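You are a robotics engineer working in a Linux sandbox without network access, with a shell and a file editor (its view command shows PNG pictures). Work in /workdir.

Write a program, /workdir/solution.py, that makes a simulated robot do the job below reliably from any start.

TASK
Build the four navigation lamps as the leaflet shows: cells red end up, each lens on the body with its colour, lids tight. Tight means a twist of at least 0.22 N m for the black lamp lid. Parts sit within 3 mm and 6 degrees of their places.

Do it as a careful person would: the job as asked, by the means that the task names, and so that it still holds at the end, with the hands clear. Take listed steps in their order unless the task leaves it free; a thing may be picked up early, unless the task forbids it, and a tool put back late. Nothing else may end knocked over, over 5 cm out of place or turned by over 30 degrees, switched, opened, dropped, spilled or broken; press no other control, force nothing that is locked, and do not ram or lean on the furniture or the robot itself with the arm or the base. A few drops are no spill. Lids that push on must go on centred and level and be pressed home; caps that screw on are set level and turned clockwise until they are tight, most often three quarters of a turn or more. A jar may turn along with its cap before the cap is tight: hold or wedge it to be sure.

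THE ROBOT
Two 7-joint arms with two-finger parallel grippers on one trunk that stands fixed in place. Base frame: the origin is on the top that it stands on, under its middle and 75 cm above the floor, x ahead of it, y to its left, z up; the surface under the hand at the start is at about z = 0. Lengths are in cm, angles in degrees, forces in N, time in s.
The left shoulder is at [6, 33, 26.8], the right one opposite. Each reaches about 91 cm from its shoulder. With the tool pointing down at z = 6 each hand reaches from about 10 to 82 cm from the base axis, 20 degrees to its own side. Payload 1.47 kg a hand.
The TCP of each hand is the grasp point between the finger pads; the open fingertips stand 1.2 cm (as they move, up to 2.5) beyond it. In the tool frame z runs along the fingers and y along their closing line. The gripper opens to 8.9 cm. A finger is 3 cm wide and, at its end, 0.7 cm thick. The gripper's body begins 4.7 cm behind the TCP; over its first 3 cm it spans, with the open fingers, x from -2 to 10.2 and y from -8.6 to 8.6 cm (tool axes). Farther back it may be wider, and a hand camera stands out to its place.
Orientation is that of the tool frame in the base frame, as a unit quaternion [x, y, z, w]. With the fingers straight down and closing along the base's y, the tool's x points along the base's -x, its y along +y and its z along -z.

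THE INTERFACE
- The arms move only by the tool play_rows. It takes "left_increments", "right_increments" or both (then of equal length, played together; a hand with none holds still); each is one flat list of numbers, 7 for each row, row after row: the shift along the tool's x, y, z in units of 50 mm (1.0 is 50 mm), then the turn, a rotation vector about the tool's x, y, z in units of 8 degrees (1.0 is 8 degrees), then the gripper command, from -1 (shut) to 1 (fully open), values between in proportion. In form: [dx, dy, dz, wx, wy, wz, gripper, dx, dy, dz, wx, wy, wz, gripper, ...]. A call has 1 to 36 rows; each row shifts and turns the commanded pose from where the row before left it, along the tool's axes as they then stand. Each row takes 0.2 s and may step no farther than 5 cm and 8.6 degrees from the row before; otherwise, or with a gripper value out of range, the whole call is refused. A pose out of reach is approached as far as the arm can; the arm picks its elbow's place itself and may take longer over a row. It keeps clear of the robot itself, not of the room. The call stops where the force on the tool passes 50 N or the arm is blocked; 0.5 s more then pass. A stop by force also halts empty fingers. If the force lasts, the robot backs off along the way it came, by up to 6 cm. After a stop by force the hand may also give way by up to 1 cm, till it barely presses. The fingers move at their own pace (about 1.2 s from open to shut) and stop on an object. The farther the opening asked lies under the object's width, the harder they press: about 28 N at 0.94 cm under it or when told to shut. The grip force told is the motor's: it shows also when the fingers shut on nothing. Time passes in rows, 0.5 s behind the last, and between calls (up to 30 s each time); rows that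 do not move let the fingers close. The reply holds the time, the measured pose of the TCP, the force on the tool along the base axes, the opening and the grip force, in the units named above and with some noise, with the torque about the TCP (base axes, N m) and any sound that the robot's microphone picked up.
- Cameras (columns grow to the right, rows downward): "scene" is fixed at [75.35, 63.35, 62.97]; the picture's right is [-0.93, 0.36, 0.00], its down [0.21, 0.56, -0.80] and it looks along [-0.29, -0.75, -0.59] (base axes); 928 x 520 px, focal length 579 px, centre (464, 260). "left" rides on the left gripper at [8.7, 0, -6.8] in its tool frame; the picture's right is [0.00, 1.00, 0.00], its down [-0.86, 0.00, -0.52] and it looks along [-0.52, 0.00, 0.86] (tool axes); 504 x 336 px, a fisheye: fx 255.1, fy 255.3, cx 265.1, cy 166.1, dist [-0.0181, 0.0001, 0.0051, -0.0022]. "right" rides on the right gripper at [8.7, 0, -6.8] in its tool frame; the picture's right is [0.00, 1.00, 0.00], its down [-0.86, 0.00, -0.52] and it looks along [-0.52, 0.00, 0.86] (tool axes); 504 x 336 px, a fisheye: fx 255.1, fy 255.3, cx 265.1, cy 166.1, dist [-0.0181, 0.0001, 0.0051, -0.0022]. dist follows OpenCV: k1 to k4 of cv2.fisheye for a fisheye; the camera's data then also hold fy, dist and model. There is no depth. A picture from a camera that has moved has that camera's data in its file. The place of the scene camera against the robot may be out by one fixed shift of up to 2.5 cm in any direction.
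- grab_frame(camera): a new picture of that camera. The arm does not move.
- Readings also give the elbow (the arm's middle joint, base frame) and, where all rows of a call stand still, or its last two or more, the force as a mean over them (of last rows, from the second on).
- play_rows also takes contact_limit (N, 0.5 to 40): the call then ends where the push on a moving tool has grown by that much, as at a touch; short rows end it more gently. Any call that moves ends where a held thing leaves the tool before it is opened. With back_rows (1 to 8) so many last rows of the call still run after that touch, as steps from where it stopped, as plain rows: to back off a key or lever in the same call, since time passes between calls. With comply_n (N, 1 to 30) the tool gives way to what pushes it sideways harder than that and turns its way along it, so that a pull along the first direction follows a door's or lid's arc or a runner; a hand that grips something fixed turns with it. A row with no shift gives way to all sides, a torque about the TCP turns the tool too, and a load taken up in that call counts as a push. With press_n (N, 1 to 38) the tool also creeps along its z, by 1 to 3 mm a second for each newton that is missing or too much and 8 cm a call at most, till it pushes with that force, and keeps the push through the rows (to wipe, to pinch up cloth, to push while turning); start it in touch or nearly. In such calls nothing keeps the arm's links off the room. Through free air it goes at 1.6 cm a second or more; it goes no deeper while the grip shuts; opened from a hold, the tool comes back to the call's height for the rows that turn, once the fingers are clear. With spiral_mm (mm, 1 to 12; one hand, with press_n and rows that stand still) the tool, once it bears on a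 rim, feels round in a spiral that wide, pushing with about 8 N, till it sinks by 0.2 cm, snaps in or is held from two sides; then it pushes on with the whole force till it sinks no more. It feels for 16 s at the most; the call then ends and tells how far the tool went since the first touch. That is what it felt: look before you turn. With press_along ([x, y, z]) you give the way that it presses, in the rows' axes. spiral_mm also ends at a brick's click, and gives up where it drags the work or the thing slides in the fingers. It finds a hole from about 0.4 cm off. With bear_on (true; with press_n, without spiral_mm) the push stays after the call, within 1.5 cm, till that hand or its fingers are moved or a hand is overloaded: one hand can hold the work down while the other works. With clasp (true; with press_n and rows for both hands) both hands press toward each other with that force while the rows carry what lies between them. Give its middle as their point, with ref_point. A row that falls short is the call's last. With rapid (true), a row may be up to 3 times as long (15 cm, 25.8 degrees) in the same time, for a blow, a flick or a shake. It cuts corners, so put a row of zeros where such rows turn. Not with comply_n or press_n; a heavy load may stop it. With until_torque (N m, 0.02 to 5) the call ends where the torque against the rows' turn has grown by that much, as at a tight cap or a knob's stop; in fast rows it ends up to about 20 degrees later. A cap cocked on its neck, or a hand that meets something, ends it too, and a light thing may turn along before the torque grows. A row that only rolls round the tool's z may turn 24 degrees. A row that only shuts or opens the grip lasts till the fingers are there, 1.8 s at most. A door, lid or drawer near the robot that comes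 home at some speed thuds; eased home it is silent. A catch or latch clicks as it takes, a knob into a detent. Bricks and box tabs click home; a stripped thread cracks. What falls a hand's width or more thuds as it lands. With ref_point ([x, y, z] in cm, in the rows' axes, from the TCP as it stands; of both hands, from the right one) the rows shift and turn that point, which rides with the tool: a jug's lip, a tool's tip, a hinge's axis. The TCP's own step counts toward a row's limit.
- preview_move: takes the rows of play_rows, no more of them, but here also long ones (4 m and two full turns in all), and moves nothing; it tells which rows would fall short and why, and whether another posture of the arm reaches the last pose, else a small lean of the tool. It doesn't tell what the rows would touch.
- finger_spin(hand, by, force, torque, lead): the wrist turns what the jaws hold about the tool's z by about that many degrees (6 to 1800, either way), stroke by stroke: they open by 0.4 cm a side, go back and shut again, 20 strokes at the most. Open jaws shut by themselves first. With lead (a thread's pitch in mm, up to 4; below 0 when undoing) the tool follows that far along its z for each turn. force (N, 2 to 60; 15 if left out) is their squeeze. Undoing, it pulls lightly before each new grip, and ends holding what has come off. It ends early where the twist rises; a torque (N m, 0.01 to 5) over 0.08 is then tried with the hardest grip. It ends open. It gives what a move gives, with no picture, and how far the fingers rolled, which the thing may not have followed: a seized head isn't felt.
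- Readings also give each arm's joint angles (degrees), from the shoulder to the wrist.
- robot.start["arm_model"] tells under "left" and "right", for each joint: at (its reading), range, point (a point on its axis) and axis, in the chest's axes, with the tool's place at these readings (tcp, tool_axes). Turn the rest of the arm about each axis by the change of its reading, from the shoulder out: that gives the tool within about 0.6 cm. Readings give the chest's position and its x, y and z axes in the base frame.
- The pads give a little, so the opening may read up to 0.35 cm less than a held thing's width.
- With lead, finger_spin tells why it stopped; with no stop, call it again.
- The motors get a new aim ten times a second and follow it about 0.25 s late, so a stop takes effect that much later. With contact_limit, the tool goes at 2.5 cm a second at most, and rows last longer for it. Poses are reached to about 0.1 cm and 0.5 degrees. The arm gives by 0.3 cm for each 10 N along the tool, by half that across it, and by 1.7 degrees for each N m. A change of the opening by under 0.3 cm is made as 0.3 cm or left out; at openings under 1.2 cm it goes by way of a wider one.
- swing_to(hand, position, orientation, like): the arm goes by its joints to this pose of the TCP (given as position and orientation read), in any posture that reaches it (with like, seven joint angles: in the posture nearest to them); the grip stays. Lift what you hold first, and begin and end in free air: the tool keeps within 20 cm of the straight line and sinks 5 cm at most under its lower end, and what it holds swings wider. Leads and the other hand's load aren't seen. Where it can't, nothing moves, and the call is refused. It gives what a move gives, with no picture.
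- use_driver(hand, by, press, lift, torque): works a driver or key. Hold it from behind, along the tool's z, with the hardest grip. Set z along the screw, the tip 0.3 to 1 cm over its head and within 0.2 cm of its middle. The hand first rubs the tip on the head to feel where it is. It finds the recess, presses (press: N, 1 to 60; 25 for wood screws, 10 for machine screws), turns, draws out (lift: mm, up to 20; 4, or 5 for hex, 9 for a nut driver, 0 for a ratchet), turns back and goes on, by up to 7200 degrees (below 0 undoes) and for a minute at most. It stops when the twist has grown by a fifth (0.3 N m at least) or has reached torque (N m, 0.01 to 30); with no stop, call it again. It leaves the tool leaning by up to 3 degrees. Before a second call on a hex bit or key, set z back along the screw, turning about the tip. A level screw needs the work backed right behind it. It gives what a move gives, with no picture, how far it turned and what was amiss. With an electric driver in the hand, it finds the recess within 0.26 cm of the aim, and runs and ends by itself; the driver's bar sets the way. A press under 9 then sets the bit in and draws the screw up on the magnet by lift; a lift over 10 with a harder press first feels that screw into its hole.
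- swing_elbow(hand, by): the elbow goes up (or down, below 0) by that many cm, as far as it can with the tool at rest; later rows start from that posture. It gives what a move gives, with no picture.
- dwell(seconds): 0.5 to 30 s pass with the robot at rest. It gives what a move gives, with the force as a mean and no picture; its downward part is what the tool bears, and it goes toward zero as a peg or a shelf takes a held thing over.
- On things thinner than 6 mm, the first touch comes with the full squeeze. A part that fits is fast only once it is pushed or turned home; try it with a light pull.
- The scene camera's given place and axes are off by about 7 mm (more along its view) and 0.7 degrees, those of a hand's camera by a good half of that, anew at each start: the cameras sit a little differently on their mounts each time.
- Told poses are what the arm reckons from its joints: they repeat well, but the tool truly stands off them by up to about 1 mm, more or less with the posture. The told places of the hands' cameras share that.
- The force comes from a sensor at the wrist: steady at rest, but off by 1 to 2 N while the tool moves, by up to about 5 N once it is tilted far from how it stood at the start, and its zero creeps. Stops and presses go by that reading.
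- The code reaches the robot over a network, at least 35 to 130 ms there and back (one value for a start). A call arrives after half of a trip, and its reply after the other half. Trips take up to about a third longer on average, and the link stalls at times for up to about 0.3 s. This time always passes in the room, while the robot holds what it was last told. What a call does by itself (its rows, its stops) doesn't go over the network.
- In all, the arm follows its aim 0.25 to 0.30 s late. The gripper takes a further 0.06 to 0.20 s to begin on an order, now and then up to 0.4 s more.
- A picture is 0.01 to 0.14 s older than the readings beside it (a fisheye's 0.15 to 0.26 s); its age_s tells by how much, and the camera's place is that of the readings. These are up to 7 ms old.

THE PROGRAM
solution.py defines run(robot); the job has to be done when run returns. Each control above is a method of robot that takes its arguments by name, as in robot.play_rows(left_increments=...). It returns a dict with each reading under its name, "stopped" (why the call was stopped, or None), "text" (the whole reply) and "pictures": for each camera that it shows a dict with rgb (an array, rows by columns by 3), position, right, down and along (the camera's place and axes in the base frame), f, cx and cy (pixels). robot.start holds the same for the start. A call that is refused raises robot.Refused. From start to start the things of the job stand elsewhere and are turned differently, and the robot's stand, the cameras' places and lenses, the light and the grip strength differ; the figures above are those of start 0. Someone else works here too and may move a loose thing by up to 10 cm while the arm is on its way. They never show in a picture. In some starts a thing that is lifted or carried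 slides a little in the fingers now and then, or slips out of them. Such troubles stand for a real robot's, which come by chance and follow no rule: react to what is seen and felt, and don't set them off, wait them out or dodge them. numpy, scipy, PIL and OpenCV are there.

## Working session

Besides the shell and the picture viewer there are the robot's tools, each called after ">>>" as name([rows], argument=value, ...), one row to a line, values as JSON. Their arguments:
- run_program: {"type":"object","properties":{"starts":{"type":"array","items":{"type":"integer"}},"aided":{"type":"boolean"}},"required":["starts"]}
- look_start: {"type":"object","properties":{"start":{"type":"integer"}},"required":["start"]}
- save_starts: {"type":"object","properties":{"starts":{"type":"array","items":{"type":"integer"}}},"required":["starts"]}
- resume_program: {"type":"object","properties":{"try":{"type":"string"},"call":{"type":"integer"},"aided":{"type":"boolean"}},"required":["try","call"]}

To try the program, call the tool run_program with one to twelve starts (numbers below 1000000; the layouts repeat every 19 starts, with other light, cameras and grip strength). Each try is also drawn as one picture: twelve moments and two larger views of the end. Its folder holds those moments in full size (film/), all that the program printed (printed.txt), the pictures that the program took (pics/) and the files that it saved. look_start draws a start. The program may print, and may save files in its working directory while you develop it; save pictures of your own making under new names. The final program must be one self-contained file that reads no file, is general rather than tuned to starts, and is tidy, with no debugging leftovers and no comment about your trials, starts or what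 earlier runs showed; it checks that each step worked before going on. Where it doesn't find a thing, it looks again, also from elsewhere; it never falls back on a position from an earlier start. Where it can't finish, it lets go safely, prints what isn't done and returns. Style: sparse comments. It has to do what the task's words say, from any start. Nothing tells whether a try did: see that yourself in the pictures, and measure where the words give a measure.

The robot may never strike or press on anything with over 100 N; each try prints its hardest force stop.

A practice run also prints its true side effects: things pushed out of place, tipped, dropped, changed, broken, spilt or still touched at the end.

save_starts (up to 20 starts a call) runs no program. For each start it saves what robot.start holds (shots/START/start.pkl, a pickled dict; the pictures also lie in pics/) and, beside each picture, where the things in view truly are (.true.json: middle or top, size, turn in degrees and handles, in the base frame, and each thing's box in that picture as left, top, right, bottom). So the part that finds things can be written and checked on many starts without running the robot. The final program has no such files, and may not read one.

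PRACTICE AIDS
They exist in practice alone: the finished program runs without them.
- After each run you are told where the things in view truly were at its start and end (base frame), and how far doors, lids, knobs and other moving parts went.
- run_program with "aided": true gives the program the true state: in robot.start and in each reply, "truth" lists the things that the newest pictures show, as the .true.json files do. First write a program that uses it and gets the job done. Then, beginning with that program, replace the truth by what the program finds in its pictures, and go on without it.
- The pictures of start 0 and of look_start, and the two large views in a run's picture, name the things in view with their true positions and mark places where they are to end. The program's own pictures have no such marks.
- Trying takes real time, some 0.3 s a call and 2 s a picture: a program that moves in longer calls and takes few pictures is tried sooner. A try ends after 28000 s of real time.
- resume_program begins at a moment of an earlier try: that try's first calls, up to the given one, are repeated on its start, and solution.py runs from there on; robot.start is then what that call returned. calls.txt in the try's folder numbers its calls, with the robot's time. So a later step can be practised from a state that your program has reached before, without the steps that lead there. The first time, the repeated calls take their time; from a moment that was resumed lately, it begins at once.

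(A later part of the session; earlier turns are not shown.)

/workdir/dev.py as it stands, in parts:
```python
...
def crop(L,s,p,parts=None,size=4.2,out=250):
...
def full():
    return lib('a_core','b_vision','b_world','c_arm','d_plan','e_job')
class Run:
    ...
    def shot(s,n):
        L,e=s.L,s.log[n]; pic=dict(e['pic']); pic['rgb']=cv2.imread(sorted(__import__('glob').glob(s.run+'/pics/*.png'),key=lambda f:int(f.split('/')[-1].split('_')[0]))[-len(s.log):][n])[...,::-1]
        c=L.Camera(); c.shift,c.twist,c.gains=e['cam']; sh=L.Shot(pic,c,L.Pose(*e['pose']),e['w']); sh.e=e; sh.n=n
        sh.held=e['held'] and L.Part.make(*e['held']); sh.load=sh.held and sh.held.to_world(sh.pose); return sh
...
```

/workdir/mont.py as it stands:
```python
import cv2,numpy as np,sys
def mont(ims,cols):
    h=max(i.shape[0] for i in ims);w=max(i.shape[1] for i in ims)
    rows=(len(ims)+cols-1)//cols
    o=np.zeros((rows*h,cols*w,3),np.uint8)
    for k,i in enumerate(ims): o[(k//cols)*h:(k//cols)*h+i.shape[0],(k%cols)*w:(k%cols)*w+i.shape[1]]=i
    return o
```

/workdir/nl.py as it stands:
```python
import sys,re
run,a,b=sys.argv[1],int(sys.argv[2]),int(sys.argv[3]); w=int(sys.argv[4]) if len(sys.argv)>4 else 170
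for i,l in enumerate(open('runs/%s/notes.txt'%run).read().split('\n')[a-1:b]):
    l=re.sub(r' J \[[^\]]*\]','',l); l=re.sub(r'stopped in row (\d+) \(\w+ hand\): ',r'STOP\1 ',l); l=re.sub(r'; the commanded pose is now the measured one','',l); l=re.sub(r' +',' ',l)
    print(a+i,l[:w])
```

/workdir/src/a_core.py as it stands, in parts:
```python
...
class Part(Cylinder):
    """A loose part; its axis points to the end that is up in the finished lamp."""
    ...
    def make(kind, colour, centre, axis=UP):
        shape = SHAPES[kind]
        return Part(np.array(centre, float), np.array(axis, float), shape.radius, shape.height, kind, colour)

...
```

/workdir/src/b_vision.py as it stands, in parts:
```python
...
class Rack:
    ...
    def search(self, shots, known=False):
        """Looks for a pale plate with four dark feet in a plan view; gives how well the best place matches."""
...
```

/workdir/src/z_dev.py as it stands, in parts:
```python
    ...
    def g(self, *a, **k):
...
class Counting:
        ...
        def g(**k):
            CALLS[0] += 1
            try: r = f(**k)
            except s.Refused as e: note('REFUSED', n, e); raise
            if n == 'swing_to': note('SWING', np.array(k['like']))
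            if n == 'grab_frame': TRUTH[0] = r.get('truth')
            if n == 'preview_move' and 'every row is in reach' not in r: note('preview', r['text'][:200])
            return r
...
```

>>> run_program(starts=[19,23,27,35,30,34,200,206,212,214], aided=true)

```text
start 19: the program ran to its end; ended at 1052 s after 609 calls; force stops 0; side effects: none; picture: runs/029_start19/film.png
truly, at the start (base frame, cm): lamp rack middle [49.6, -6.2, 5.5], turned -179.0 degrees; blue cell middle [55.0, -41.5, 3.4], turned 90.0 degrees; blue cell middle [55.0, -36.5, 3.4], turned 90.0 degrees; blue cell middle [55.0, -31.5, 3.4], turned 90.0 degrees; blue cell middle [55.0, -26.5, 3.4], turned 90.0 degrees; blue cell middle [50.0, -41.5, 3.4], turned 90.0 degrees; blue cell middle [50.0, -36.5, 3.4], turned 90.0 degrees; blue cell middle [50.0, -31.5, 3.4], turned 90.0 degrees; blue cell middle [50.0, -26.5, 3.4], turned 90.0 degrees; white led ring middle [44.2, -39.0, 1.6], turned 90.0 degrees; white led ring middle [44.3, -23.5, 1.6], turned -142.0 degrees; white led ring middle [33.5, -27.7, 1.2], turned 97.0 degrees; white led ring middle [36.2, -21.0, 1.2], turned 167.0 degrees; yellow lens middle [46.5, 20.0, 3.2], turned 90.0 degrees; white lens middle [27.7, 25.8, 2.3], turned -89.0 degrees; red lens middle [38.0, 20.0, 3.2], turned 90.0 degrees
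truly, at the end (base frame, cm): lamp rack middle [49.3, -6.4, 5.5], turned 179.0 degrees; yellow lens middle [55.3, -12.0, 7.5], turned 59.0 degrees; white lens middle [43.3, -11.8, 7.5], turned -119.0 degrees; red lens middle [55.4, -1.9, 7.5], turned 74.0 degrees; green lens middle [43.3, -1.9, 7.5], turned -103.0 degrees; black lamp lid middle [55.3, -12.0, 10.7], turned -72.0 degrees; black lamp lid middle [43.3, -11.8, 10.7], turned 161.0 degrees; black lamp lid middle [43.4, -1.8, 10.7], turned -56.0 degrees; black lamp lid middle [55.4, -2.0, 10.7], turned 170.0 degrees; used spark plug middle [34.0, 59.5, 4.5], turned 0.0 degrees; used spark plug middle [37.6, 59.5, 4.5], turned 0.0 degrees; spark plug block middle [37.6, 59.5, 1.5], turned 0.0 degrees; cell board middle [47.5, -34.0, 1.3], turned 90.0 degrees; plug tester hood middle [13.2, 70.0, 12.7], turned to -0.0 degrees (shut 0.0, open 100.0); lens board middle [47.5, 20.0, 0.5], turned 90.0 degrees; spark plug tester test key middle [21.6, 72.2, 5.0], slid to -0.0 (shut 0.0, open 0.2)
truly, parts that move: plug tester hood turns from 0 (shut) to 100 (open) degrees: -0 at the start, -0 to -0 on the way, -0 at the end; spark plug tester test key slides from 0 (shut) to 2 (open) mm: -0 at the start, -0 to -0 on the way, -0 at the end
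All four lamps are built.
filled 20 {'take': 26, 'search_near': 4, 'search_all': 0, 'find_rack': 4, 'lose': 0, 'set_down': 2, 'push_home': 22} slid 1 left 0 swings 25 cpu 31

start 23: the program ran to its end; ended at 1268 s after 803 calls; force stops 2, the hardest at 54 N; side effects: none; picture: runs/029_start23/film.png
truly, at the start (base frame, cm): lamp rack middle [56.7, -2.5, 5.5], turned 88.0 degrees; blue cell middle [69.6, -33.0, 2.5], turned 88.0 degrees; blue cell middle [70.6, -28.2, 2.5], turned 76.0 degrees; blue cell middle [66.5, -24.4, 2.5], turned -45.0 degrees; blue cell middle [59.5, -21.9, 3.4], turned 90.0 degrees; blue cell middle [54.5, -36.8, 3.4], turned 90.0 degrees; blue cell middle [54.5, -31.8, 3.4], turned 90.0 degrees; blue cell middle [54.5, -26.8, 3.4], turned 90.0 degrees; blue cell middle [54.5, -21.8, 3.4], turned 90.0 degrees; white led ring middle [48.7, -34.3, 1.6], turned 90.0 degrees; white led ring middle [49.5, -21.1, 1.6], turned 99.0 degrees; white led ring middle [30.8, -28.3, 0.7], turned 57.0 degrees; white led ring middle [42.0, -21.2, 1.6], turned 17.0 degrees; yellow lens middle [51.0, 24.7, 3.2], turned 90.0 degrees; white lens middle [42.5, 15.9, 3.2], turned 90.0 degrees; red lens middle [42.5, 24.7, 3.2], turned 90.0 degrees
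truly, at the end (base frame, cm): lamp rack middle [48.3, 8.0, 6.7], turned 132.0 degrees; white led ring middle [40.1, 8.6, 8.2], turned -175.0 degrees; white led ring middle [48.1, -0.4, 8.2], turned 140.0 degrees; yellow lens middle [48.1, -0.3, 8.0], turned 106.0 degrees; white lens middle [40.0, 8.6, 8.0], turned 142.0 degrees; red lens middle [55.6, 6.4, 9.3], turned -136.0 degrees; green lens middle [47.4, 15.2, 9.3], turned 119.0 degrees; black lamp lid middle [55.8, 15.8, 1.8], turned -135.0 degrees; black lamp lid middle [47.1, 15.0, 12.8], turned 92.0 degrees; black lamp lid middle [55.2, 6.1, 12.5], turned -53.0 degrees; black lamp lid middle [46.6, 15.5, 14.7], turned 75.0 degrees; used spark plug middle [39.0, 64.5, 4.5], turned 0.0 degrees; used spark plug middle [42.6, 64.5, 4.5], turned 0.0 degrees; spark plug block middle [42.6, 64.5, 1.5], turned 0.0 degrees; cell board middle [52.0, -29.3, 1.3], turned 90.0 degrees; lens board middle [52.0, 24.7, 0.5], turned 90.0 degrees
Stopped: the rack was lost from sight
Not fitted: 3 x lid
filled 17 {'take': 28, 'search_near': 6, 'search_all': 1, 'find_rack': 10, 'lose': 0, 'set_down': 5, 'push_home': 54} slid 3 left 2 swings 22 cpu 49

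start 27: the program ran to its end; ended at 1134 s after 618 calls; force stops 0; side effects: none; picture: runs/029_start27/film.png
truly, at the start (base frame, cm): lamp rack middle [60.9, -1.8, 5.5], turned 87.0 degrees; blue cell middle [60.0, -36.5, 3.4], turned 90.0 degrees; blue cell middle [60.0, -31.5, 3.4], turned 90.0 degrees; blue cell middle [60.0, -26.5, 3.4], turned 90.0 degrees; blue cell middle [60.0, -21.5, 3.4], turned 90.0 degrees; blue cell middle [55.0, -36.5, 3.4], turned 90.0 degrees; blue cell middle [55.0, -31.5, 3.4], turned 90.0 degrees; blue cell middle [55.0, -26.5, 3.4], turned 90.0 degrees; blue cell middle [55.0, -21.5, 3.4], turned 90.0 degrees; white led ring middle [49.2, -34.0, 1.6], turned 90.0 degrees; white led ring middle [49.1, -22.2, 1.6], turned -139.0 degrees; white led ring middle [41.7, -17.5, 1.6], turned 29.0 degrees; white led ring middle [42.7, -24.0, 1.6], turned 90.0 degrees; yellow lens middle [51.5, 25.0, 3.2], turned 90.0 degrees; white lens middle [38.9, 12.1, 2.8], turned -44.0 degrees; red lens middle [43.0, 25.0, 3.2], turned 90.0 degrees
truly, at the end (base frame, cm): lamp rack middle [60.6, -1.9, 5.5], turned 86.0 degrees; yellow lens middle [54.7, -7.5, 7.5], turned 58.0 degrees; white lens middle [55.5, 4.4, 7.5], turned -105.0 degrees; red lens middle [64.6, -8.2, 7.5], turned 179.0 degrees; green lens middle [65.5, 3.8, 7.5], turned 100.0 degrees; black lamp lid middle [54.7, -7.5, 10.7], turned 164.0 degrees; black lamp lid middle [65.5, 3.7, 10.7], turned 167.0 degrees; black lamp lid middle [55.6, 4.5, 10.7], turned 159.0 degrees; black lamp lid middle [64.7, -8.2, 10.7], turned -74.0 degrees; spark plug block middle [42.6, 64.5, 1.5], turned 0.0 degrees; cell board middle [52.5, -29.0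, 1.3], turned 90.0 degrees; lens board middle [52.5, 25.0, 0.5], turned 90.0 degrees; plug tester hood middle [18.2, 75.0, 12.7], turned to -0.0 degrees (shut 0.0, open 100.0); spark plug tester middle [20.5, 75.0, 6.8], turned 90.0 degrees; lamp leaflet middle [24.5, -2.5, 13.3], turned 90.0 degrees
truly, parts that move: plug tester hood turns from 0 (shut) to 100 (open) degrees: -0 at the start, -0 to -0 on the way, -0 at the end
All four lamps are built.
filled 20 {'take': 28, 'search_near': 4, 'search_all': 0, 'find_rack': 3, 'lose': 0, 'set_down': 4, 'push_home': 20} slid 0 left 0 swings 19 cpu 33

start 35: the program ran to its end; ended at 782 s after 481 calls; force stops 0; side effects: none; picture: runs/029_start35/film.png
truly, at the start (base frame, cm): lamp rack middle [51.0, -13.0, 5.5], turned 88.0 degrees; blue cell middle [55.0, -46.5, 3.4], turned 90.0 degrees; blue cell middle [55.0, -41.5, 3.4], turned 90.0 degrees; blue cell middle [55.0, -36.5, 3.4], turned 90.0 degrees; blue cell middle [55.0, -31.5, 3.4], turned 90.0 degrees; blue cell middle [50.0, -46.5, 3.4], turned 90.0 degrees; blue cell middle [50.0, -41.5, 3.4], turned 90.0 degrees; blue cell middle [50.0, -36.5, 3.4], turned 90.0 degrees; blue cell middle [43.1, -27.6, 3.4], turned -139.0 degrees; white led ring middle [44.2, -44.0, 1.6], turned 90.0 degrees; white led ring middle [44.2, -34.0, 1.6], turned 90.0 degrees; white led ring middle [27.7, -41.1, 0.7], turned 54.0 degrees; white led ring middle [31.7, -31.3, 0.7], turned 82.0 degrees; yellow lens middle [46.5, 15.0, 3.2], turned 90.0 degrees; white lens middle [26.4, 21.6, 2.3], turned -108.0 degrees; red lens middle [38.0, 15.0, 3.2], turned 90.0 degrees
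truly, at the end (base frame, cm): lamp rack middle [51.0, -13.0, 5.5], turned 88.0 degrees; blue cell middle [53.0, -26.2, 0.7], turned 87.0 degrees; blue cell middle [55.4, -17.9, 4.5], turned -167.0 degrees; blue cell middle [55.3, -20.4, 4.5], turned 178.0 degrees; blue cell middle [55.8, -6.0, 4.5], turned 178.0 degrees; blue cell middle [45.7, -8.0, 4.5], turned -167.0 degrees; blue cell middle [55.7, -8.4, 4.5], turned -167.0 degrees; blue cell middle [45.8, -5.7, 4.5], turned 178.0 degrees; blue cell middle [45.4, -17.7, 4.5], turned -66.0 degrees; white led ring middle [44.4, -43.9, 1.6], turned 90.0 degrees; white led ring middle [44.5, -33.9, 1.6], turned 90.0 degrees; white led ring middle [27.7, -41.1, 0.7], turned 54.0 degrees; white led ring middle [31.7, -31.3, 0.7], turned 82.0 degrees; yellow lens middle [46.5, 15.0, 3.2], turned 90.0 degrees; white lens middle [26.4, 21.6, 2.3], turned -108.0 degrees; red lens middle [38.0, 15.0, 3.2], turned 90.0 degrees
Stopped: a cell could not be fitted
Not fitted: 1 x cell, 4 x ring, 4 x lens, 4 x lid
filled 7 {'take': 47, 'search_near': 1, 'search_all': 0, 'find_rack': 1, 'lose': 0, 'set_down': 0, 'push_home': 7} slid 0 left 0 swings 12 cpu 26

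start 30: the program ran to its end; ended at 1048 s after 601 calls; force stops 0; side effects: none; picture: runs/029_start30/film.png
truly, at the start (base frame, cm): lamp rack middle [50.5, 2.3, 5.5], turned 89.0 degrees; blue cell middle [64.1, -29.5, 2.5], turned 125.0 degrees; blue cell middle [55.0, -26.5, 3.4], turned 90.0 degrees; blue cell middle [55.0, -21.5, 3.4], turned 90.0 degrees; blue cell middle [55.0, -16.5, 3.4], turned 90.0 degrees; blue cell middle [50.0, -31.5, 3.4], turned 90.0 degrees; blue cell middle [50.0, -26.5, 3.4], turned 90.0 degrees; blue cell middle [50.0, -21.5, 3.4], turned 90.0 degrees; blue cell middle [50.0, -16.5, 3.4], turned 90.0 degrees; white led ring middle [44.2, -29.0, 1.6], turned 90.0 degrees; white led ring middle [44.2, -19.0, 1.6], turned 90.0 degrees; white led ring middle [29.9, -34.2, 0.7], turned -30.0 degrees; white led ring middle [26.4, -27.2, 0.7], turned 42.0 degrees; yellow lens middle [46.5, 30.0, 3.2], turned 90.0 degrees; white lens middle [33.2, 18.1, 2.8], turned 146.0 degrees; red lens middle [38.0, 30.0, 3.2], turned 90.0 degrees
truly, at the end (base frame, cm): lamp rack middle [50.5, 2.3, 5.5], turned 89.0 degrees; yellow lens middle [44.9, -3.6, 7.5], turned 45.0 degrees; white lens middle [45.1, 8.3, 7.5], turned 87.0 degrees; red lens middle [54.9, -3.7, 7.5], turned 73.0 degrees; green lens middle [55.0, 8.2, 7.5], turned 75.0 degrees; black lamp lid middle [45.0, 8.3, 10.7], turned 176.0 degrees; black lamp lid middle [55.0, 8.2, 10.7], turned 154.0 degrees; black lamp lid middle [44.9, -3.7, 10.7], turned -143.0 degrees; black lamp lid middle [54.9, -3.8, 10.7], turned 155.0 degrees; lens board middle [47.5, 30.0, 0.5], turned 90.0 degrees; cell board middle [47.5, -24.0, 1.3], turned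 90.0 degrees; spark plug block middle [37.6, 69.5, 1.5], turned 0.0 degrees; plug tester hood middle [13.2, 80.0, 12.7], turned to -0.0 degrees (shut 0.0, open 100.0)
truly, parts that move: plug tester hood turns from 0 (shut) to 100 (open) degrees: -0 at the start, -0 to -0 on the way, -0 at the end
All four lamps are built.
filled 20 {'take': 28, 'search_near': 5, 'search_all': 0, 'find_rack': 1, 'lose': 1, 'set_down': 2, 'push_home': 20} slid 0 left 0 swings 21 cpu 30

start 34: the program ran to its end; ended at 592 s after 353 calls; force stops 0; side effects: lamp cell2 on the floor; picture: runs/029_start34/film.png
truly, at the start (base frame, cm): lamp rack middle [49.7, 2.1, 5.5], turned 88.0 degrees; blue cell middle [55.0, -31.5, 3.4], turned 90.0 degrees; blue cell middle [55.0, -26.5, 3.4], turned 90.0 degrees; blue cell middle [55.0, -21.5, 3.4], turned 90.0 degrees; blue cell middle [55.0, -16.5, 3.4], turned 90.0 degrees; blue cell middle [50.0, -31.5, 3.4], turned 90.0 degrees; blue cell middle [50.0, -26.5, 3.4], turned 90.0 degrees; blue cell middle [50.0, -21.5, 3.4], turned 90.0 degrees; blue cell middle [44.3, -14.9, 3.4], turned 5.0 degrees; white led ring middle [44.2, -29.0, 1.6], turned 90.0 degrees; white led ring middle [44.2, -19.0, 1.6], turned 90.0 degrees; white led ring middle [35.6, -18.8, 1.6], turned -63.0 degrees; white led ring middle [27.4, -29.2, 0.7], turned -152.0 degrees; yellow lens middle [46.5, 30.0, 3.2], turned 90.0 degrees; white lens middle [28.5, 32.5, 2.3], turned 91.0 degrees; red lens middle [38.0, 30.0, 3.2], turned 90.0 degrees
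truly, at the end (base frame, cm): lamp rack middle [49.7, 2.1, 5.5], turned 88.0 degrees; blue cell middle [44.5, 9.5, 4.5], turned 178.0 degrees; blue cell middle [44.3, 7.1, 4.5], turned 178.0 degrees; blue cell middle [53.9, -5.2, 4.5], turned 163.0 degrees; blue cell middle [54.0, -2.8, 4.5], turned 178.0 degrees; blue cell middle [54.4, 6.8, 4.5], turned 163.0 degrees; blue cell middle [54.5, 9.1, 4.5], turned 163.0 degrees; blue cell middle [44.0, -2.5, 4.5], turned 63.0 degrees; white led ring middle [44.2, -29.0, 1.6], turned 90.0 degrees; white led ring middle [44.2, -19.0, 1.6], turned 90.0 degrees; white led ring middle [35.6, -18.8, 1.6], turned -64.0 degrees; white led ring middle [27.4, -29.2, 0.7], turned -152.0 degrees; yellow lens middle [46.5, 30.0, 3.2], turned 90.0 degrees; white lens middle [28.5, 32.5, 2.3], turned 91.0 degrees; red lens middle [38.0, 30.0, 3.2], turned 90.0 degrees; green lens middle [46.5, 21.2, 3.2], turned 90.0 degrees
Stopped: a cell could not be fitted
Not fitted: 1 x cell, 4 x ring, 4 x lens, 4 x lid
filled 7 {'take': 8, 'search_near': 1, 'search_all': 4, 'find_rack': 0, 'lose': 0, 'set_down': 0, 'push_home': 7} slid 0 left 0 swings 28 cpu 31

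start 200: the program ran to its end; ended at 695 s after 416 calls; force stops 0; side effects: none; picture: runs/029_start200/film.png
truly, at the start (base frame, cm): lamp rack middle [56.0, 7.5, 5.5], turned 90.0 degrees; blue cell middle [60.0, -26.5, 3.4], turned 90.0 degrees; blue cell middle [69.1, -20.7, 2.5], turned -170.0 degrees; blue cell middle [68.6, -16.0, 0.7], turned 88.0 degrees; blue cell middle [60.0, -11.5, 3.4], turned 90.0 degrees; blue cell middle [55.0, -26.5, 3.4], turned 90.0 degrees; blue cell middle [55.0, -21.5, 3.4], turned 90.0 degrees; blue cell middle [55.0, -16.5, 3.4], turned 90.0 degrees; blue cell middle [57.6, -7.8, 3.4], turned 33.0 degrees; white led ring middle [49.2, -24.0, 1.6], turned 90.0 degrees; white led ring middle [48.4, -12.3, 1.6], turned -175.0 degrees; white led ring middle [30.7, -24.2, 0.7], turned 114.0 degrees; white led ring middle [34.1, -18.0, 0.7], turned 89.0 degrees; yellow lens middle [51.5, 35.0, 3.2], turned 90.0 degrees; white lens middle [43.0, 26.2, 3.2], turned 90.0 degrees; red lens middle [43.0, 35.0, 3.2], turned 90.0 degrees
truly, at the end (base frame, cm): lamp rack middle [56.0, 7.5, 5.5], turned 90.0 degrees; blue cell middle [60.5, 2.7, 4.5], turned 180.0 degrees; blue cell middle [50.5, 2.7, 4.5], turned -6.0 degrees; blue cell middle [50.6, -8.8, 1.6], turned 157.0 degrees; blue cell middle [50.5, 12.3, 4.5], turned 165.0 degrees; blue cell middle [50.4, 14.7, 4.5], turned 165.0 degrees; blue cell middle [60.5, 0.3, 4.5], turned 165.0 degrees; blue cell middle [60.5, 12.3, 4.5], turned 45.0 degrees; blue cell middle [60.6, 14.7, 4.5], turned -11.0 degrees; white led ring middle [49.2, -24.0, 1.6], turned 90.0 degrees; white led ring middle [48.1, -12.4, 1.6], turned -172.0 degrees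; white led ring middle [30.7, -24.2, 0.7], turned 114.0 degrees; white led ring middle [34.1, -18.0, 0.7], turned 89.0 degrees; yellow lens middle [51.5, 35.0, 3.2], turned 90.0 degrees; white lens middle [43.0, 26.2, 3.2], turned 90.0 degrees; red lens middle [43.0, 35.0, 3.2], turned 90.0 degrees
Stopped: a cell could not be fitted
Not fitted: 1 x cell, 4 x ring, 4 x lens, 4 x lid
filled 7 {'take': 12, 'search_near': 3, 'search_all': 4, 'find_rack': 1, 'lose': 1, 'set_down': 3, 'push_home': 7} slid 0 left 1 swings 27 cpu 39

start 206: the program ran to its end; ended at 924 s after 534 calls; force stops 0; side effects: none; picture: runs/029_start206/film.png
truly, at the start (base frame, cm): lamp rack middle [51.0, -13.0, 5.5], turned 88.0 degrees; blue cell middle [55.0, -46.5, 3.4], turned 90.0 degrees; blue cell middle [55.0, -41.5, 3.4], turned 90.0 degrees; blue cell middle [55.0, -36.5, 3.4], turned 90.0 degrees; blue cell middle [55.0, -31.5, 3.4], turned 90.0 degrees; blue cell middle [50.0, -46.5, 3.4], turned 90.0 degrees; blue cell middle [50.0, -41.5, 3.4], turned 90.0 degrees; blue cell middle [50.0, -36.5, 3.4], turned 90.0 degrees; blue cell middle [43.1, -27.6, 3.4], turned -139.0 degrees; white led ring middle [44.2, -44.0, 1.6], turned 90.0 degrees; white led ring middle [44.2, -34.0, 1.6], turned 90.0 degrees; white led ring middle [27.7, -41.1, 0.7], turned 54.0 degrees; white led ring middle [31.7, -31.3, 0.7], turned 82.0 degrees; yellow lens middle [46.5, 15.0, 3.2], turned 90.0 degrees; white lens middle [26.4, 21.6, 2.3], turned -108.0 degrees; red lens middle [38.0, 15.0, 3.2], turned 90.0 degrees
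truly, at the end (base frame, cm): lamp rack middle [51.0, -13.0, 5.5], turned 88.0 degrees; blue cell middle [45.4, -17.6, 4.5], turned -167.0 degrees; blue cell middle [55.3, -20.4, 4.5], turned -168.0 degrees; blue cell middle [45.7, -8.0, 4.5], turned 180.0 degrees; blue cell middle [55.8, -6.0, 4.5], turned 178.0 degrees; blue cell middle [45.8, -5.6, 4.5], turned -167.0 degrees; blue cell middle [55.3, -18.0, 4.5], turned -168.0 degrees; blue cell middle [55.7, -8.3, 4.5], turned 178.0 degrees; blue cell middle [49.4, -26.3, 0.7], turned -92.0 degrees; white led ring middle [44.3, -44.0, 1.6], turned 90.0 degrees; white led ring middle [44.4, -34.0, 1.6], turned 90.0 degrees; white led ring middle [27.7, -41.1, 0.7], turned 54.0 degrees; white led ring middle [31.7, -31.3, 0.7], turned 82.0 degrees; yellow lens middle [46.5, 15.0, 3.2], turned 90.0 degrees; white lens middle [26.4, 21.6, 2.3], turned -108.0 degrees; red lens middle [38.0, 15.0, 3.2], turned 90.0 degrees
Stopped: a cell could not be fitted
Not fitted: 1 x cell, 4 x ring, 4 x lens, 4 x lid
filled 7 {'take': 29, 'search_near': 4, 'search_all': 4, 'find_rack': 4, 'lose': 3, 'set_down': 0, 'push_home': 7} slid 0 left 0 swings 29 cpu 39

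start 212: the program ran to its end; ended at 406 s after 235 calls; force stops 0; side effects: none; picture: runs/029_start212/film.png
truly, at the start (base frame, cm): lamp rack middle [52.8, -1.8, 5.5], turned 88.0 degrees; blue cell middle [55.0, -36.5, 3.4], turned 90.0 degrees; blue cell middle [55.0, -31.5, 3.4], turned 90.0 degrees; blue cell middle [55.0, -26.5, 3.4], turned 90.0 degrees; blue cell middle [55.0, -21.5, 3.4], turned 90.0 degrees; blue cell middle [50.0, -36.5, 3.4], turned 90.0 degrees; blue cell middle [50.0, -31.5, 3.4], turned 90.0 degrees; blue cell middle [50.0, -26.5, 3.4], turned 90.0 degrees; blue cell middle [50.0, -21.5, 3.4], turned 90.0 degrees; white led ring middle [44.2, -34.0, 1.6], turned 90.0 degrees; white led ring middle [43.4, -19.5, 1.6], turned 73.0 degrees; white led ring middle [28.9, -36.4, 0.7], turned -84.0 degrees; white led ring middle [33.6, -20.6, 1.3], turned 65.0 degrees; yellow lens middle [46.5, 25.0, 3.2], turned 90.0 degrees; white lens middle [38.0, 16.2, 3.2], turned 90.0 degrees; red lens middle [25.3, 25.5, 2.3], turned -120.0 degrees
truly, at the end (base frame, cm): lamp rack middle [52.8, -1.8, 5.5], turned 88.0 degrees; blue cell middle [57.1, -6.7, 4.5], turned 177.0 degrees; blue cell middle [57.0, -9.1, 4.5], turned 179.0 degrees; blue cell middle [47.5, 5.6, 4.5], turned 165.0 degrees; blue cell middle [47.1, -6.4, 4.5], turned 163.0 degrees; blue cell middle [53.8, -5.4, 1.9], turned 147.0 degrees; blue cell middle [57.5, 5.3, 4.5], turned 166.0 degrees; blue cell middle [57.4, 2.9, 4.5], turned 164.0 degrees; blue cell middle [47.4, 3.3, 4.5], turned 163.0 degrees; white led ring middle [44.2, -34.0, 1.6], turned 90.0 degrees; white led ring middle [43.4, -19.5, 1.6], turned 73.0 degrees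; white led ring middle [28.9, -36.4, 0.7], turned -84.0 degrees; white led ring middle [33.6, -20.6, 1.3], turned 65.0 degrees; yellow lens middle [46.5, 25.0, 3.2], turned 90.0 degrees; white lens middle [38.0, 16.2, 3.2], turned 90.0 degrees; red lens middle [25.3, 25.5, 2.3], turned -120.0 degrees
Stopped: a cell could not be fitted
Not fitted: 1 x cell, 4 x ring, 4 x lens, 4 x lid
filled 7 {'take': 8, 'search_near': 5, 'search_all': 0, 'find_rack': 5, 'lose': 0, 'set_down': 0, 'push_home': 7} slid 1 left 0 swings 13 cpu 20

start 214: the program ran to its end; ended at 487 s after 289 calls; force stops 0; side effects: none; picture: runs/029_start214/film.png
truly, at the start (base frame, cm): lamp rack middle [57.6, 7.2, 5.5], turned -177.0 degrees; blue cell middle [69.7, -17.6, 2.5], turned -164.0 degrees; blue cell middle [60.0, -21.5, 3.4], turned 90.0 degrees; blue cell middle [66.6, -18.8, 2.5], turned -79.0 degrees; blue cell middle [60.0, -11.5, 3.4], turned 90.0 degrees; blue cell middle [55.0, -26.5, 3.4], turned 90.0 degrees; blue cell middle [55.0, -21.5, 3.4], turned 90.0 degrees; blue cell middle [55.0, -16.5, 3.4], turned 90.0 degrees; blue cell middle [55.0, -11.5, 3.4], turned 90.0 degrees; white led ring middle [49.2, -24.0, 1.6], turned 90.0 degrees; white led ring middle [49.2, -10.8, 1.6], turned 141.0 degrees; white led ring middle [42.7, -24.0, 1.6], turned 90.0 degrees; white led ring middle [33.8, -25.8, 0.7], turned 80.0 degrees; yellow lens middle [51.5, 35.0, 3.2], turned 90.0 degrees; white lens middle [40.1, 24.2, 3.2], turned 77.0 degrees; red lens middle [20.8, 35.5, 2.3], turned -58.0 degrees
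truly, at the end (base frame, cm): lamp rack middle [57.6, 7.2, 5.5], turned -177.0 degrees; blue cell middle [53.0, 1.5, 4.5], turned -175.0 degrees; blue cell middle [50.2, 11.3, 4.5], turned 78.0 degrees; blue cell middle [62.7, 1.9, 4.5], turned -91.0 degrees; blue cell middle [64.5, 12.0, 4.5], turned 138.0 degrees; blue cell middle [52.5, 11.4, 4.5], turned 93.0 degrees; blue cell middle [65.1, 2.0, 4.5], turned 78.0 degrees; blue cell middle [62.2, 11.9, 4.5], turned 138.0 degrees; blue cell middle [54.1, 8.7, 1.9], turned -35.0 degrees; white led ring middle [49.2, -24.0, 1.6], turned 90.0 degrees; white led ring middle [49.2, -10.8, 1.6], turned 141.0 degrees; white led ring middle [42.7, -24.0, 1.6], turned 90.0 degrees; white led ring middle [33.8, -25.8, 0.7], turned 80.0 degrees; yellow lens middle [51.5, 35.0, 3.2], turned 90.0 degrees; white lens middle [40.1, 24.2, 3.2], turned 77.0 degrees; red lens middle [20.8, 35.5, 2.3], turned -58.0 degrees
Stopped: a cell could not be fitted
Not fitted: 1 x cell, 4 x ring, 4 x lens, 4 x lid
filled 7 {'take': 8, 'search_near': 3, 'search_all': 2, 'find_rack': 3, 'lose': 0, 'set_down': 0, 'push_home': 7} slid 0 left 0 swings 18 cpu 25
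```

```bash
cd /workdir; cat > end_t.py <<'EOF'
import sys; from dev import *
L=full(); ims=[]
for run,at in (('029_start35',(53,-26.2,.7)),('029_start206',(49.4,-26.3,.7)),('029_start200',(50.6,-8.8,1.6)),('029_start212',(53.8,-5.4,1.9)),('029_start214',(54.1,8.7,1.9))):
    R=Run(L,run); g=R.log; at=np.array(at); c=[]
    for n in range(max(0,len(g)-40),len(g)):
        p=g[n]['pic']; d=at-p['position']
        if d@p['along']/np.linalg.norm(d)>.85: c.append((np.linalg.norm(d[:2])+.3*abs(d[2]),n))
    n=sorted(c)[0][1]; s=R.shot(n); ims.append(crop(L,s,L.Part.make('cell','blue',at),[],size=9,out=380))
ims.append(ims[0]*0)
cv2.imwrite('v/a.png',np.vstack([np.hstack(ims[:3]),np.hstack(ims[3:])]))
EOF
python end_t.py; for s in 35 206 200 212 214 23; do echo $s; grep DROPPED runs/029_start$s/notes.txt | cut -c1-100; done
```

```text
35
>DROPPED cell P[46.67, -23.78, 18.81] y-106 l0 seat [ 45.31 -19.95   1.87]
206
>DROPPED cell P[45.19, -17.68, 18.98] y-92 l0 seat [ 45.26 -17.63   2.13]
200
>DROPPED cell P[51.83, -7.56, 18.81] y-111 l0 seat [50.57  0.31  1.98]
212
>DROPPED cell P[47.13, 3.32, 18.86] y-91 l0 seat [47.3   3.21  1.96]
214
>DROPPED cell P[64.63, 12.08, 19.02] y-177 l0 seat [64.61 12.11  2.01]
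23
>DROPPED cell P[57.3, -20.59, 18.64] y-143 l0 seat [61.27  2.1   2.08]
>DROPPED ring P[51.08, -8.28, 15.23] y-150 l0 seat [50.89 -8.31  7.1 ]
>DROPPED lens P[61.44, 3.31, 16.96] y150 l0 seat [61.44  3.27  5.19]
>DROPPED lid P[61.45, 3.26, 15.11] y-75 l0 seat [61.5   3.29  9.83]
```

View /workdir/v/a.png

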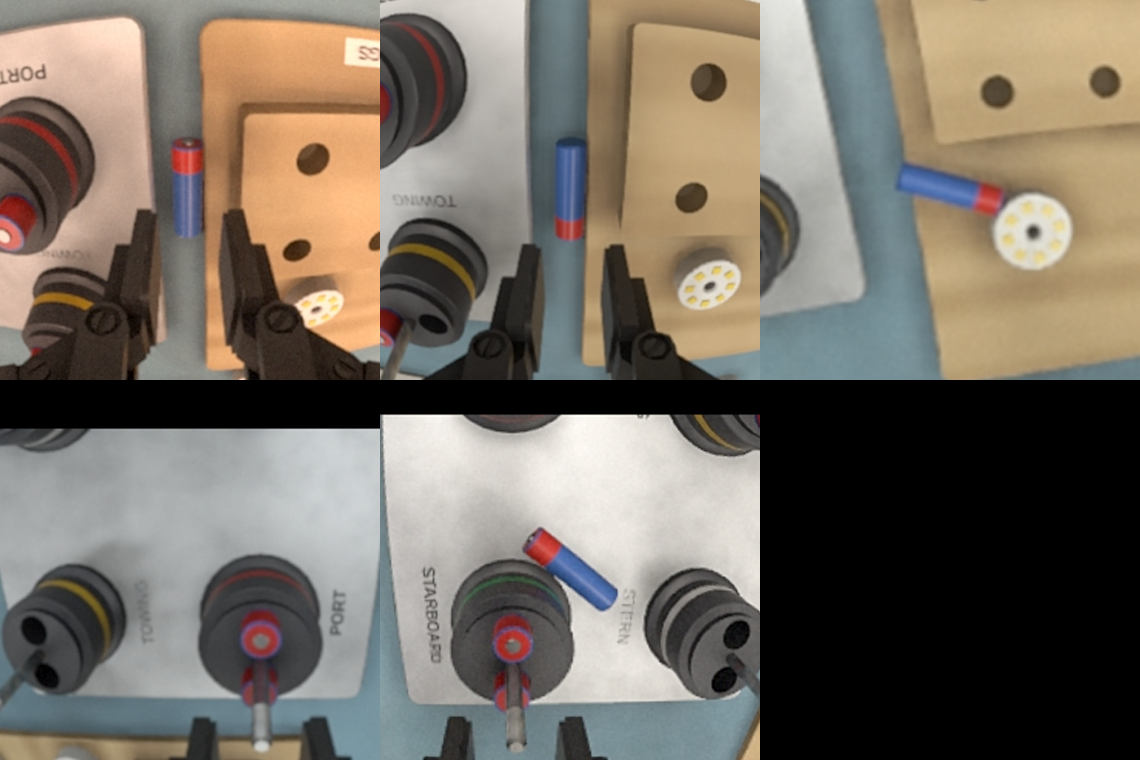

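```bash
cd /workdir && cat > sk.py <<'EOF'
import sys,re
run=sys.argv[1]; a=int(sys.argv[2]); b=int(sys.argv[3]) if len(sys.argv)>3 else 10**9
for i,l in enumerate(open('runs/%s/notes.txt'%run),1):
    if a<=i<=b and re.search(r'>take|<take|<refine|>lose|>search|>set_down|DROPPED|stopped in|>fill|<line_up|<work_in|<screw|^parts|REFUSED|preview|<check_hold True',l):
        l=re.sub(r'J \[[^]]*\]','',l.strip()); l=re.sub(r'stopped in row \d+ \(\w+ hand\): (the force on the tool changed)?','STOP ',l)
        if l.startswith('parts'): l='parts '+' '.join(re.findall(sys.argv[4] if len(sys.argv)>4 else r'cell\[[^ ]*.*?\]/\[.*?\]',l))[-110:]+l[l.index('wanted'):]
        print(i,l[:150])
EOF
for s in 200 212 214; do echo == $s; n=$(grep -n ">fill" runs/029_start$s/notes.txt | sed -n 8p | cut -d: -f1); python sk.py 029_start$s $n | head -24; done
```

```text
== 200
385 >fill ((cell 1 -1))
386 >take ((right cell[68.49, -16.0, 0.72]/[0.998, -0.058, -0.019] P[68.53, -16.0, 2.95] y177 l51 3.16 0))
393 <refine cell[68.54, -16.04, 0.51]/[0.997, -0.046, -0.054]
398 <refine cell[68.57, -16.08, 0.34]/[0.998, -0.042, -0.043]
401 <take True
404 >set_down (right (cell 1 -1))
410 #211 r t352 P[53.97, -35.94, 2.83] y180 l51 err [0.02 0.06 0.2 ] w 1.41 F [ 0.1 -1.7 -0.5]  STOP  by as much as was asked; the commanded pose now lies
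413 >take ((right cell[54.04, -35.96, 0.68]/[1.0, -0.0, 0.001] P[55.75, -35.96, 3.11] y180 l35 3.16 0))
428 <refine cell[54.02, -35.79, 0.71]/[1.0, -0.004, -0.012]
433 <refine cell[54.03, -35.78, 0.73]/[1.0, -0.01, -0.016]
436 <take True
439 >set_down (right (cell 1 -1))
445 #231 r t386 P[53.6, -34.07, 4.22] y180 l55 err [ 0.05 -0.07  0.58] w 1.41 F [ 0.2 -1.7  0.2]  STOP  by as much as was asked; the commanded pose now li
448 >take ((right cell[56.05, -34.16, 2.44]/[-0.001, 0.004, 1.0] P[56.05, -34.15, 6.43] y180 l0 3.16 0))
456 <refine cell[56.18, -34.05, 2.36]/[-0.0, 0.0, 1.0]
462 <refine cell[56.19, -34.06, 2.44]/[-0.0, 0.0, 1.0]
465 <take True
469 >DROPPED cell P[51.83, -7.56, 18.81] y-111 l0 seat [50.57  0.31  1.98]
471 >search_near (right [51.83, -7.56, 18.81])
480 parts cell[49.17, -11.41, 2.91]/[-0.999, 0.029, -0.02]wanted []
481 >take ((right cell[49.17, -11.41, 2.91]/[-0.999, 0.029, -0.02] P[48.36, -11.38, 5.32] y178 l34 3.16 0))
488 <refine cell[49.2, -11.49, 2.96]/[-0.999, 0.028, -0.023]
493 <refine cell[49.21, -11.47, 2.98]/[-0.999, 0.037, -0.005]
496 <take True
== 212
399 >fill ((cell 1 -1))
400 >search_near (right [53.71, -5.46, 1.74])
409 parts cell[53.67, -5.44, 1.75]/[0.551, 0.834, 0.007]wanted []
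410 >search_near (right [53.67, -5.44, 1.75])
419 parts cell[53.67, -5.43, 1.77]/[0.552, 0.834, -0.0]wanted []
420 >fill ((cell 1 -1))
421 >search_near (right [53.67, -5.43, 1.77])
430 parts cell[53.68, -5.43, 1.75]/[0.55, 0.835, 0.007]wanted []
431 >search_near (right [53.68, -5.43, 1.75])
440 parts cell[53.68, -5.46, 1.77]/[0.552, 0.834, 0.014]wanted []
== 214
373 >fill ((cell 0 -1))
374 >search_all (0)
416 parts cell[54.2, 8.7, 1.89]/[0.561, 0.826, -0.043]wanted []
417 >search_near (left [54.2, 8.7, 1.89])
429 parts wanted [('cell', 'blue', 1)]
430 >fill ((cell 0 -1))
431 >search_all (0)
478 parts cell[54.2, 8.71, 1.88]/[0.562, 0.826, -0.041]wanted []
479 >search_near (left [54.2, 8.71, 1.88])
497 parts wanted [('cell', 'blue', 1)]
```

```bash
cd /workdir && python sk.py 029_start200 496 | head -30; echo == 35;  n=$(grep -n ">fill" runs/029_start35/notes.txt | sed -n 8p | cut -d: -f1); python sk.py 029_start35 $n | head -16; echo == 23; n=$(grep -n "DROPPED lid" runs/029_start23/notes.txt | cut -d: -f1); python sk.py 029_start23 $n 9999 'lid\[.*?\]/\[.*?\]' | head -24
```

```text
496 <take True
499 >set_down (right (cell 1 -1))
500 #262 r t432 P[48.76, -13.5, 15.69] y178 l34 err [-4.34 22.5  10.12] w 0.00 F [-0.2  0.7  0.5]  STOP the held thing left the tool; the commanded pose i
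502 >search_near (right [48.76, -13.5, 15.69])
509 parts wanted [('cell', 'blue', 1)]
510 >search_all (0)
549 parts wanted [('cell', 'blue', 1)]
550 >search_all (20)
592 parts wanted [('cell', 'blue', 1)]
593 >fill ((cell 1 -1))
594 >search_all (0)
639 parts wanted [('cell', 'blue', 1)]
640 >search_all (20)
676 parts wanted [('cell', 'blue', 1)]
== 35
359 >fill ((cell 1 -1))
360 >take ((right cell[55.08, -46.4, 3.24]/[0.016, -0.03, 0.999] P[55.14, -46.51, 7.22] y165 l2 3.16 0))
368 <refine cell[55.05, -46.38, 3.13]/[-0.0, 0.0, 1.0]
374 <refine cell[55.06, -46.4, 3.17]/[0.0, 0.0, 1.0]
377 <take True
381 >DROPPED cell P[46.67, -23.78, 18.81] y-106 l0 seat [ 45.31 -19.95   1.87]
383 >search_near (right [46.67, -23.78, 18.81])
392 parts cell[52.9, -26.24, 0.65]/[1.0, -0.015, -0.027]wanted []
393 >take ((right cell[52.9, -26.24, 0.65]/[1.0, -0.015, -0.027] P[50.79, -26.21, 2.73] y179 l2 2.26 0.85))
402 <refine cell[52.95, -26.08, 0.56]/[0.998, -0.051, 0.03]
403 #211 r t367 P[50.88, -26.11, 4.18] y177 l2 err [ 0.15 -0.15  1.67] w 2.23 F [-0.8 -0.1  1. ]  STOP  by as much as was asked; the commanded pose now li
405 <take False
406 >take ((right cell[52.95, -26.08, 0.56]/[0.998, -0.051, 0.03] P[54.13, -26.14, 2.61] y177 l2 2.26 0.85))
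413 <refine cell[52.94, -26.06, 0.59]/[0.998, -0.049, 0.032]
414 #218 r t377 P[54.06, -26.11, 4.2] y177 l2 err [-0.06  0.01  1.55] w 2.23 F [-0.5 -0.2  0.5]  STOP  by as much as was asked; the commanded pose now lie
416 <take False
== 23
1026 >DROPPED lid P[61.45, 3.26, 15.11] y-75 l0 seat [61.5   3.29  9.83]
1028 >search_near (left [61.45, 3.26, 15.11])
1037 parts 51]/[-0.01, 0.017, 1.0] lid[59.6, 24.65, 1.56]/[0.007, 0.013, 1.0] lid[61.45, 3.29, 10.72]/[0.002, 0.009, 1.0]wanted []
1038 >take ((left lid[61.45, 3.29, 10.72]/[0.002, 0.009, 1.0] P[61.46, 3.31, 12.56] y150 l1 7.20 0))
1046 <refine lid[61.46, 3.27, 10.78]/[0.0, 0.0, 1.0]
1052 <refine lid[61.45, 3.25, 10.8]/[0.0, -0.0, 1.0]
1055 <take True
1058 #539 l t901 P[61.48, 3.26, 17.55] y150 l0 err [0.55 0.08 0.9 ] w 0.00 F [-0.1 -0.3  0.3]  STOP the held thing left the tool; the commanded pose is now
1063 >search_near (left [61.47, 3.22, 15.04])
1073 parts /[-0.01, 0.017, 1.0] lid[59.6, 24.65, 1.56]/[0.007, 0.013, 1.0] lid[61.48, 5.21, 10.72]/[-0.01, -0.036, 0.999]wanted []
1074 >take ((left lid[61.48, 5.21, 10.72]/[-0.01, -0.036, 0.999] P[61.46, 5.14, 12.56] y150 l2 7.20 0))
1082 <refine lid[61.49, 5.21, 10.69]/[0.0, 0.0, 1.0]
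1088 <refine lid[61.49, 5.22, 10.75]/[0.0, -0.0, 1.0]
1091 <take True
1109 <line_up 285
1113 #565 l t942 P[61.58, 6.46, 13.67] y-75 l0 err [0.23 0.15 1.72] w 5.29 F [2.5 0.5 0.5]  STOP  by as much as was asked; the commanded pose now lies on t
1116 <check_hold True
1122 #569 l t946 P[61.62, 6.41, 13.63] y-75 l1 err [-0.02  0.06  1.33] w 5.29 F [ 0.4 -0.1  0.6]  STOP  by as much as was asked; the commanded pose now lie
1131 #573 l t950 P[61.62, 6.4, 13.65] y-75 l1 err [0.06 0.09 1.35] w 5.29 F [1.  0.  0.3]  STOP  by as much as was asked; the commanded pose now lies on th
1140 #577 l t954 P[61.55, 6.49, 13.66] y-75 l0 err [ 0.   -0.21  1.36] w 5.29 F [ 1.1 -1.7  0.7]  STOP  by as much as was asked; the commanded pose now lie
1149 #581 l t958 P[61.63, 6.41, 13.64] y-75 l1 err [-0.09  0.14  1.35] w 5.29 F [-0.2  0.2  0.9]  STOP  by as much as was asked; the commanded pose now lie
1158 #585 l t962 P[61.44, 6.54, 13.62] y-75 l1 err [0.13 0.01 1.33] w 5.29 F [ 2.1 -1.2  0.5]  STOP  by as much as was asked; the commanded pose now lies o
1167 #589 l t965 P[61.62, 6.44, 13.6] y-75 l1 err [-0.15 -0.12  1.29] w 5.29 F [-0.2 -0.8  0.8]  STOP  by as much as was asked; the commanded pose now lies
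1176 #593 l t969 P[61.54, 6.44, 13.59] y-75 l2 err [0.17 0.14 1.29] w 5.29 F [2.4 0.2 0.4]  STOP  by as much as was asked; the commanded pose now lies on t
```

```bash
cd /workdir
cat feas_t.py; sed -n 90,110p dev.py; python nl.py 029_start23 1053 1058 | sed -E 's/J \[[^]]*\]//' | cut -c1-140
```

```text
from plan_t import *
import collections
def one(run):
    job=job_of(run); b=job.bench; rng=np.random.default_rng(int(run.split('start')[1])); allp=list(b.parts); out=[]
    kinds=list(L.SHAPES)
    for trial in range(int(sys.argv[1])):
        kind=kinds[trial%4]; k=kinds.index(kind)
        b.rack.filled={}
        for kk in kinds[:k]:
            for s in b.rack.vacant(kk): b.rack.filled[s]='white'
        b.parts=[p for p in allp if kinds.index(p.kind)>k]+[p for p in allp if p.kind==kind][:2]
        seat=job.seats(kind)[rng.integers(4)]; rel=L.Relief(b,b.solids())
        while True:
            mode=rng.choice(['up','down','side'],p={'cell':(.1,.05,.85),'lens':(.5,0,.5)}.get(kind,(.5,.5,0)))
            xy=b.rack.origin+np.r_[rng.normal(0,(9,16)),0]; ax={'up':L.UP,'down':-L.UP,'side':L.heading(rng.uniform(0,360))}[mode]
            p=L.Part.make(kind,'white',xy,ax); m=L.filled(p.rims()); h=rel.height[m]
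            if h.max()-h.min()<0.05 and h.max()<2.5 and b.table[m].all(): break
        p.centre[2]=h.max()+p.drop; b.parts.append(p); o=[]; res='LONG'; p0=p.centre.copy()
        for step in range(6):
            c,g=next(L.grasps(b,job.arms,[p],seat),(None,None))
            if g is None: res='NOGRASP%d'%step; break
            a=g.arm; a.aim=g.pose; a.held=g.part.to_tool(g.pose); b.parts.remove(p); o.append('%.0f%s'%(c,'S'*(g.slack>0)))
            if next(L.seatings(b,a,seat),None) is not None: res='ok'; a.held=None; break
            t0=time.process_time(); q=next(L.resting_places(b,a,job.arms,seat),None); t0=time.process_time()-t0
            if t0>4: print('slow %.0f'%t0,kind,mode,step,flush=True)
            if q is None: res='NOREST'; a.held=None; break
            p=a.held.to_world(q); b.parts.append(p); a.held=None
        d=(p0-b.rack.origin)@L.turn(L.UP,b.rack.yaw)
        out.append((kind,mode,res,'%s %s rack%s %s'%(run[5:],np.round(p0,1),np.round(d[:2],1),' '.join(o)),len(o)))
    return out
if __name__=='__main__':
    A=[x for r in Pool(2).map(one,[r for a in sys.argv[2:] for r in sorted(glob.glob('runs/%s_*'%a))]) for x in r]
    for k,v in sorted(collections.Counter((x[0],str(x[1]),x[2],x[4]) for x in A).items()): print(k,v)
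    for x in A:
        if x[2]!='ok': print(x[0],x[1],x[2],x[3])
    def shot(s,n):
        L,e=s.L,s.log[n]; pic=dict(e['pic']); pic['rgb']=cv2.imread(sorted(__import__('glob').glob(s.run+'/pics/*.png'),key=lambda f:int(f.split('/')[-1].split('_')[0]))[-len(s.log):][n])[...,::-1]
        c=L.Camera(); c.shift,c.twist,c.gains=e['cam']; sh=L.Shot(pic,c,L.Pose(*e['pose']),e['w']); sh.e=e; sh.n=n
        sh.held=e['held'] and L.Part.make(*e['held']); sh.load=sh.held and sh.held.to_world(sh.pose); return sh
    def bench(s,n):
        L,e=s.L,s.log[n]; b=L.Bench([]); r=b.rack; r.origin,r.yaw,r.colours,r.filled=e['rack']; r.filled=dict(r.filled)
        b.parts=[L.Part.make(*p) for p in e['parts']]; b.ground=np.load(s.run+'/ground.npy'); return b
    def img(s,n):
        return np.ascontiguousarray(s.shot(n).raw[...,::-1]).astype(np.uint8)
def tile(ims,cols,name='/tmp/t.png'):
    h=max(i.shape[0] for i in ims); w=max(i.shape[1] for i in ims); rows=(len(ims)+cols-1)//cols; o=np.zeros((rows*h,cols*w,3),np.uint8)
    for k,i in enumerate(ims): o[k//cols*h:k//cols*h+i.shape[0],k%cols*w:k%cols*w+i.shape[1]]=i
    cv2.imwrite(name,o)
def label(im,t):
    cv2.putText(im,str(t),(4,14),0,.5,(0,255,255),1,cv2.LINE_AA); return im
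1053  #536 l t898 P[61.5, 3.28, 12.62] y150 l0 err [ 0.04 0.01 -0. ] w 5.29 F [ 0. -0.1 0.3] 
1054  #537 l t899 P[60.93, 3.18, 14.28] y150 l1 err [-0.53 -0.09 -0.84] w 5.29 F [ -2.2 -3.1 -19.1] 
1055  <take True
1056  >insert (left (lid 2 0))
1057  >line_up (left (lid 2 0))
1058  #539 l t901 P[61.48, 3.26, 17.55] y150 l0 err [0.55 0.08 0.9 ] w 0.00 F [-0.1 -0.3 0.3] STOP1 the held thing left the tool 
```

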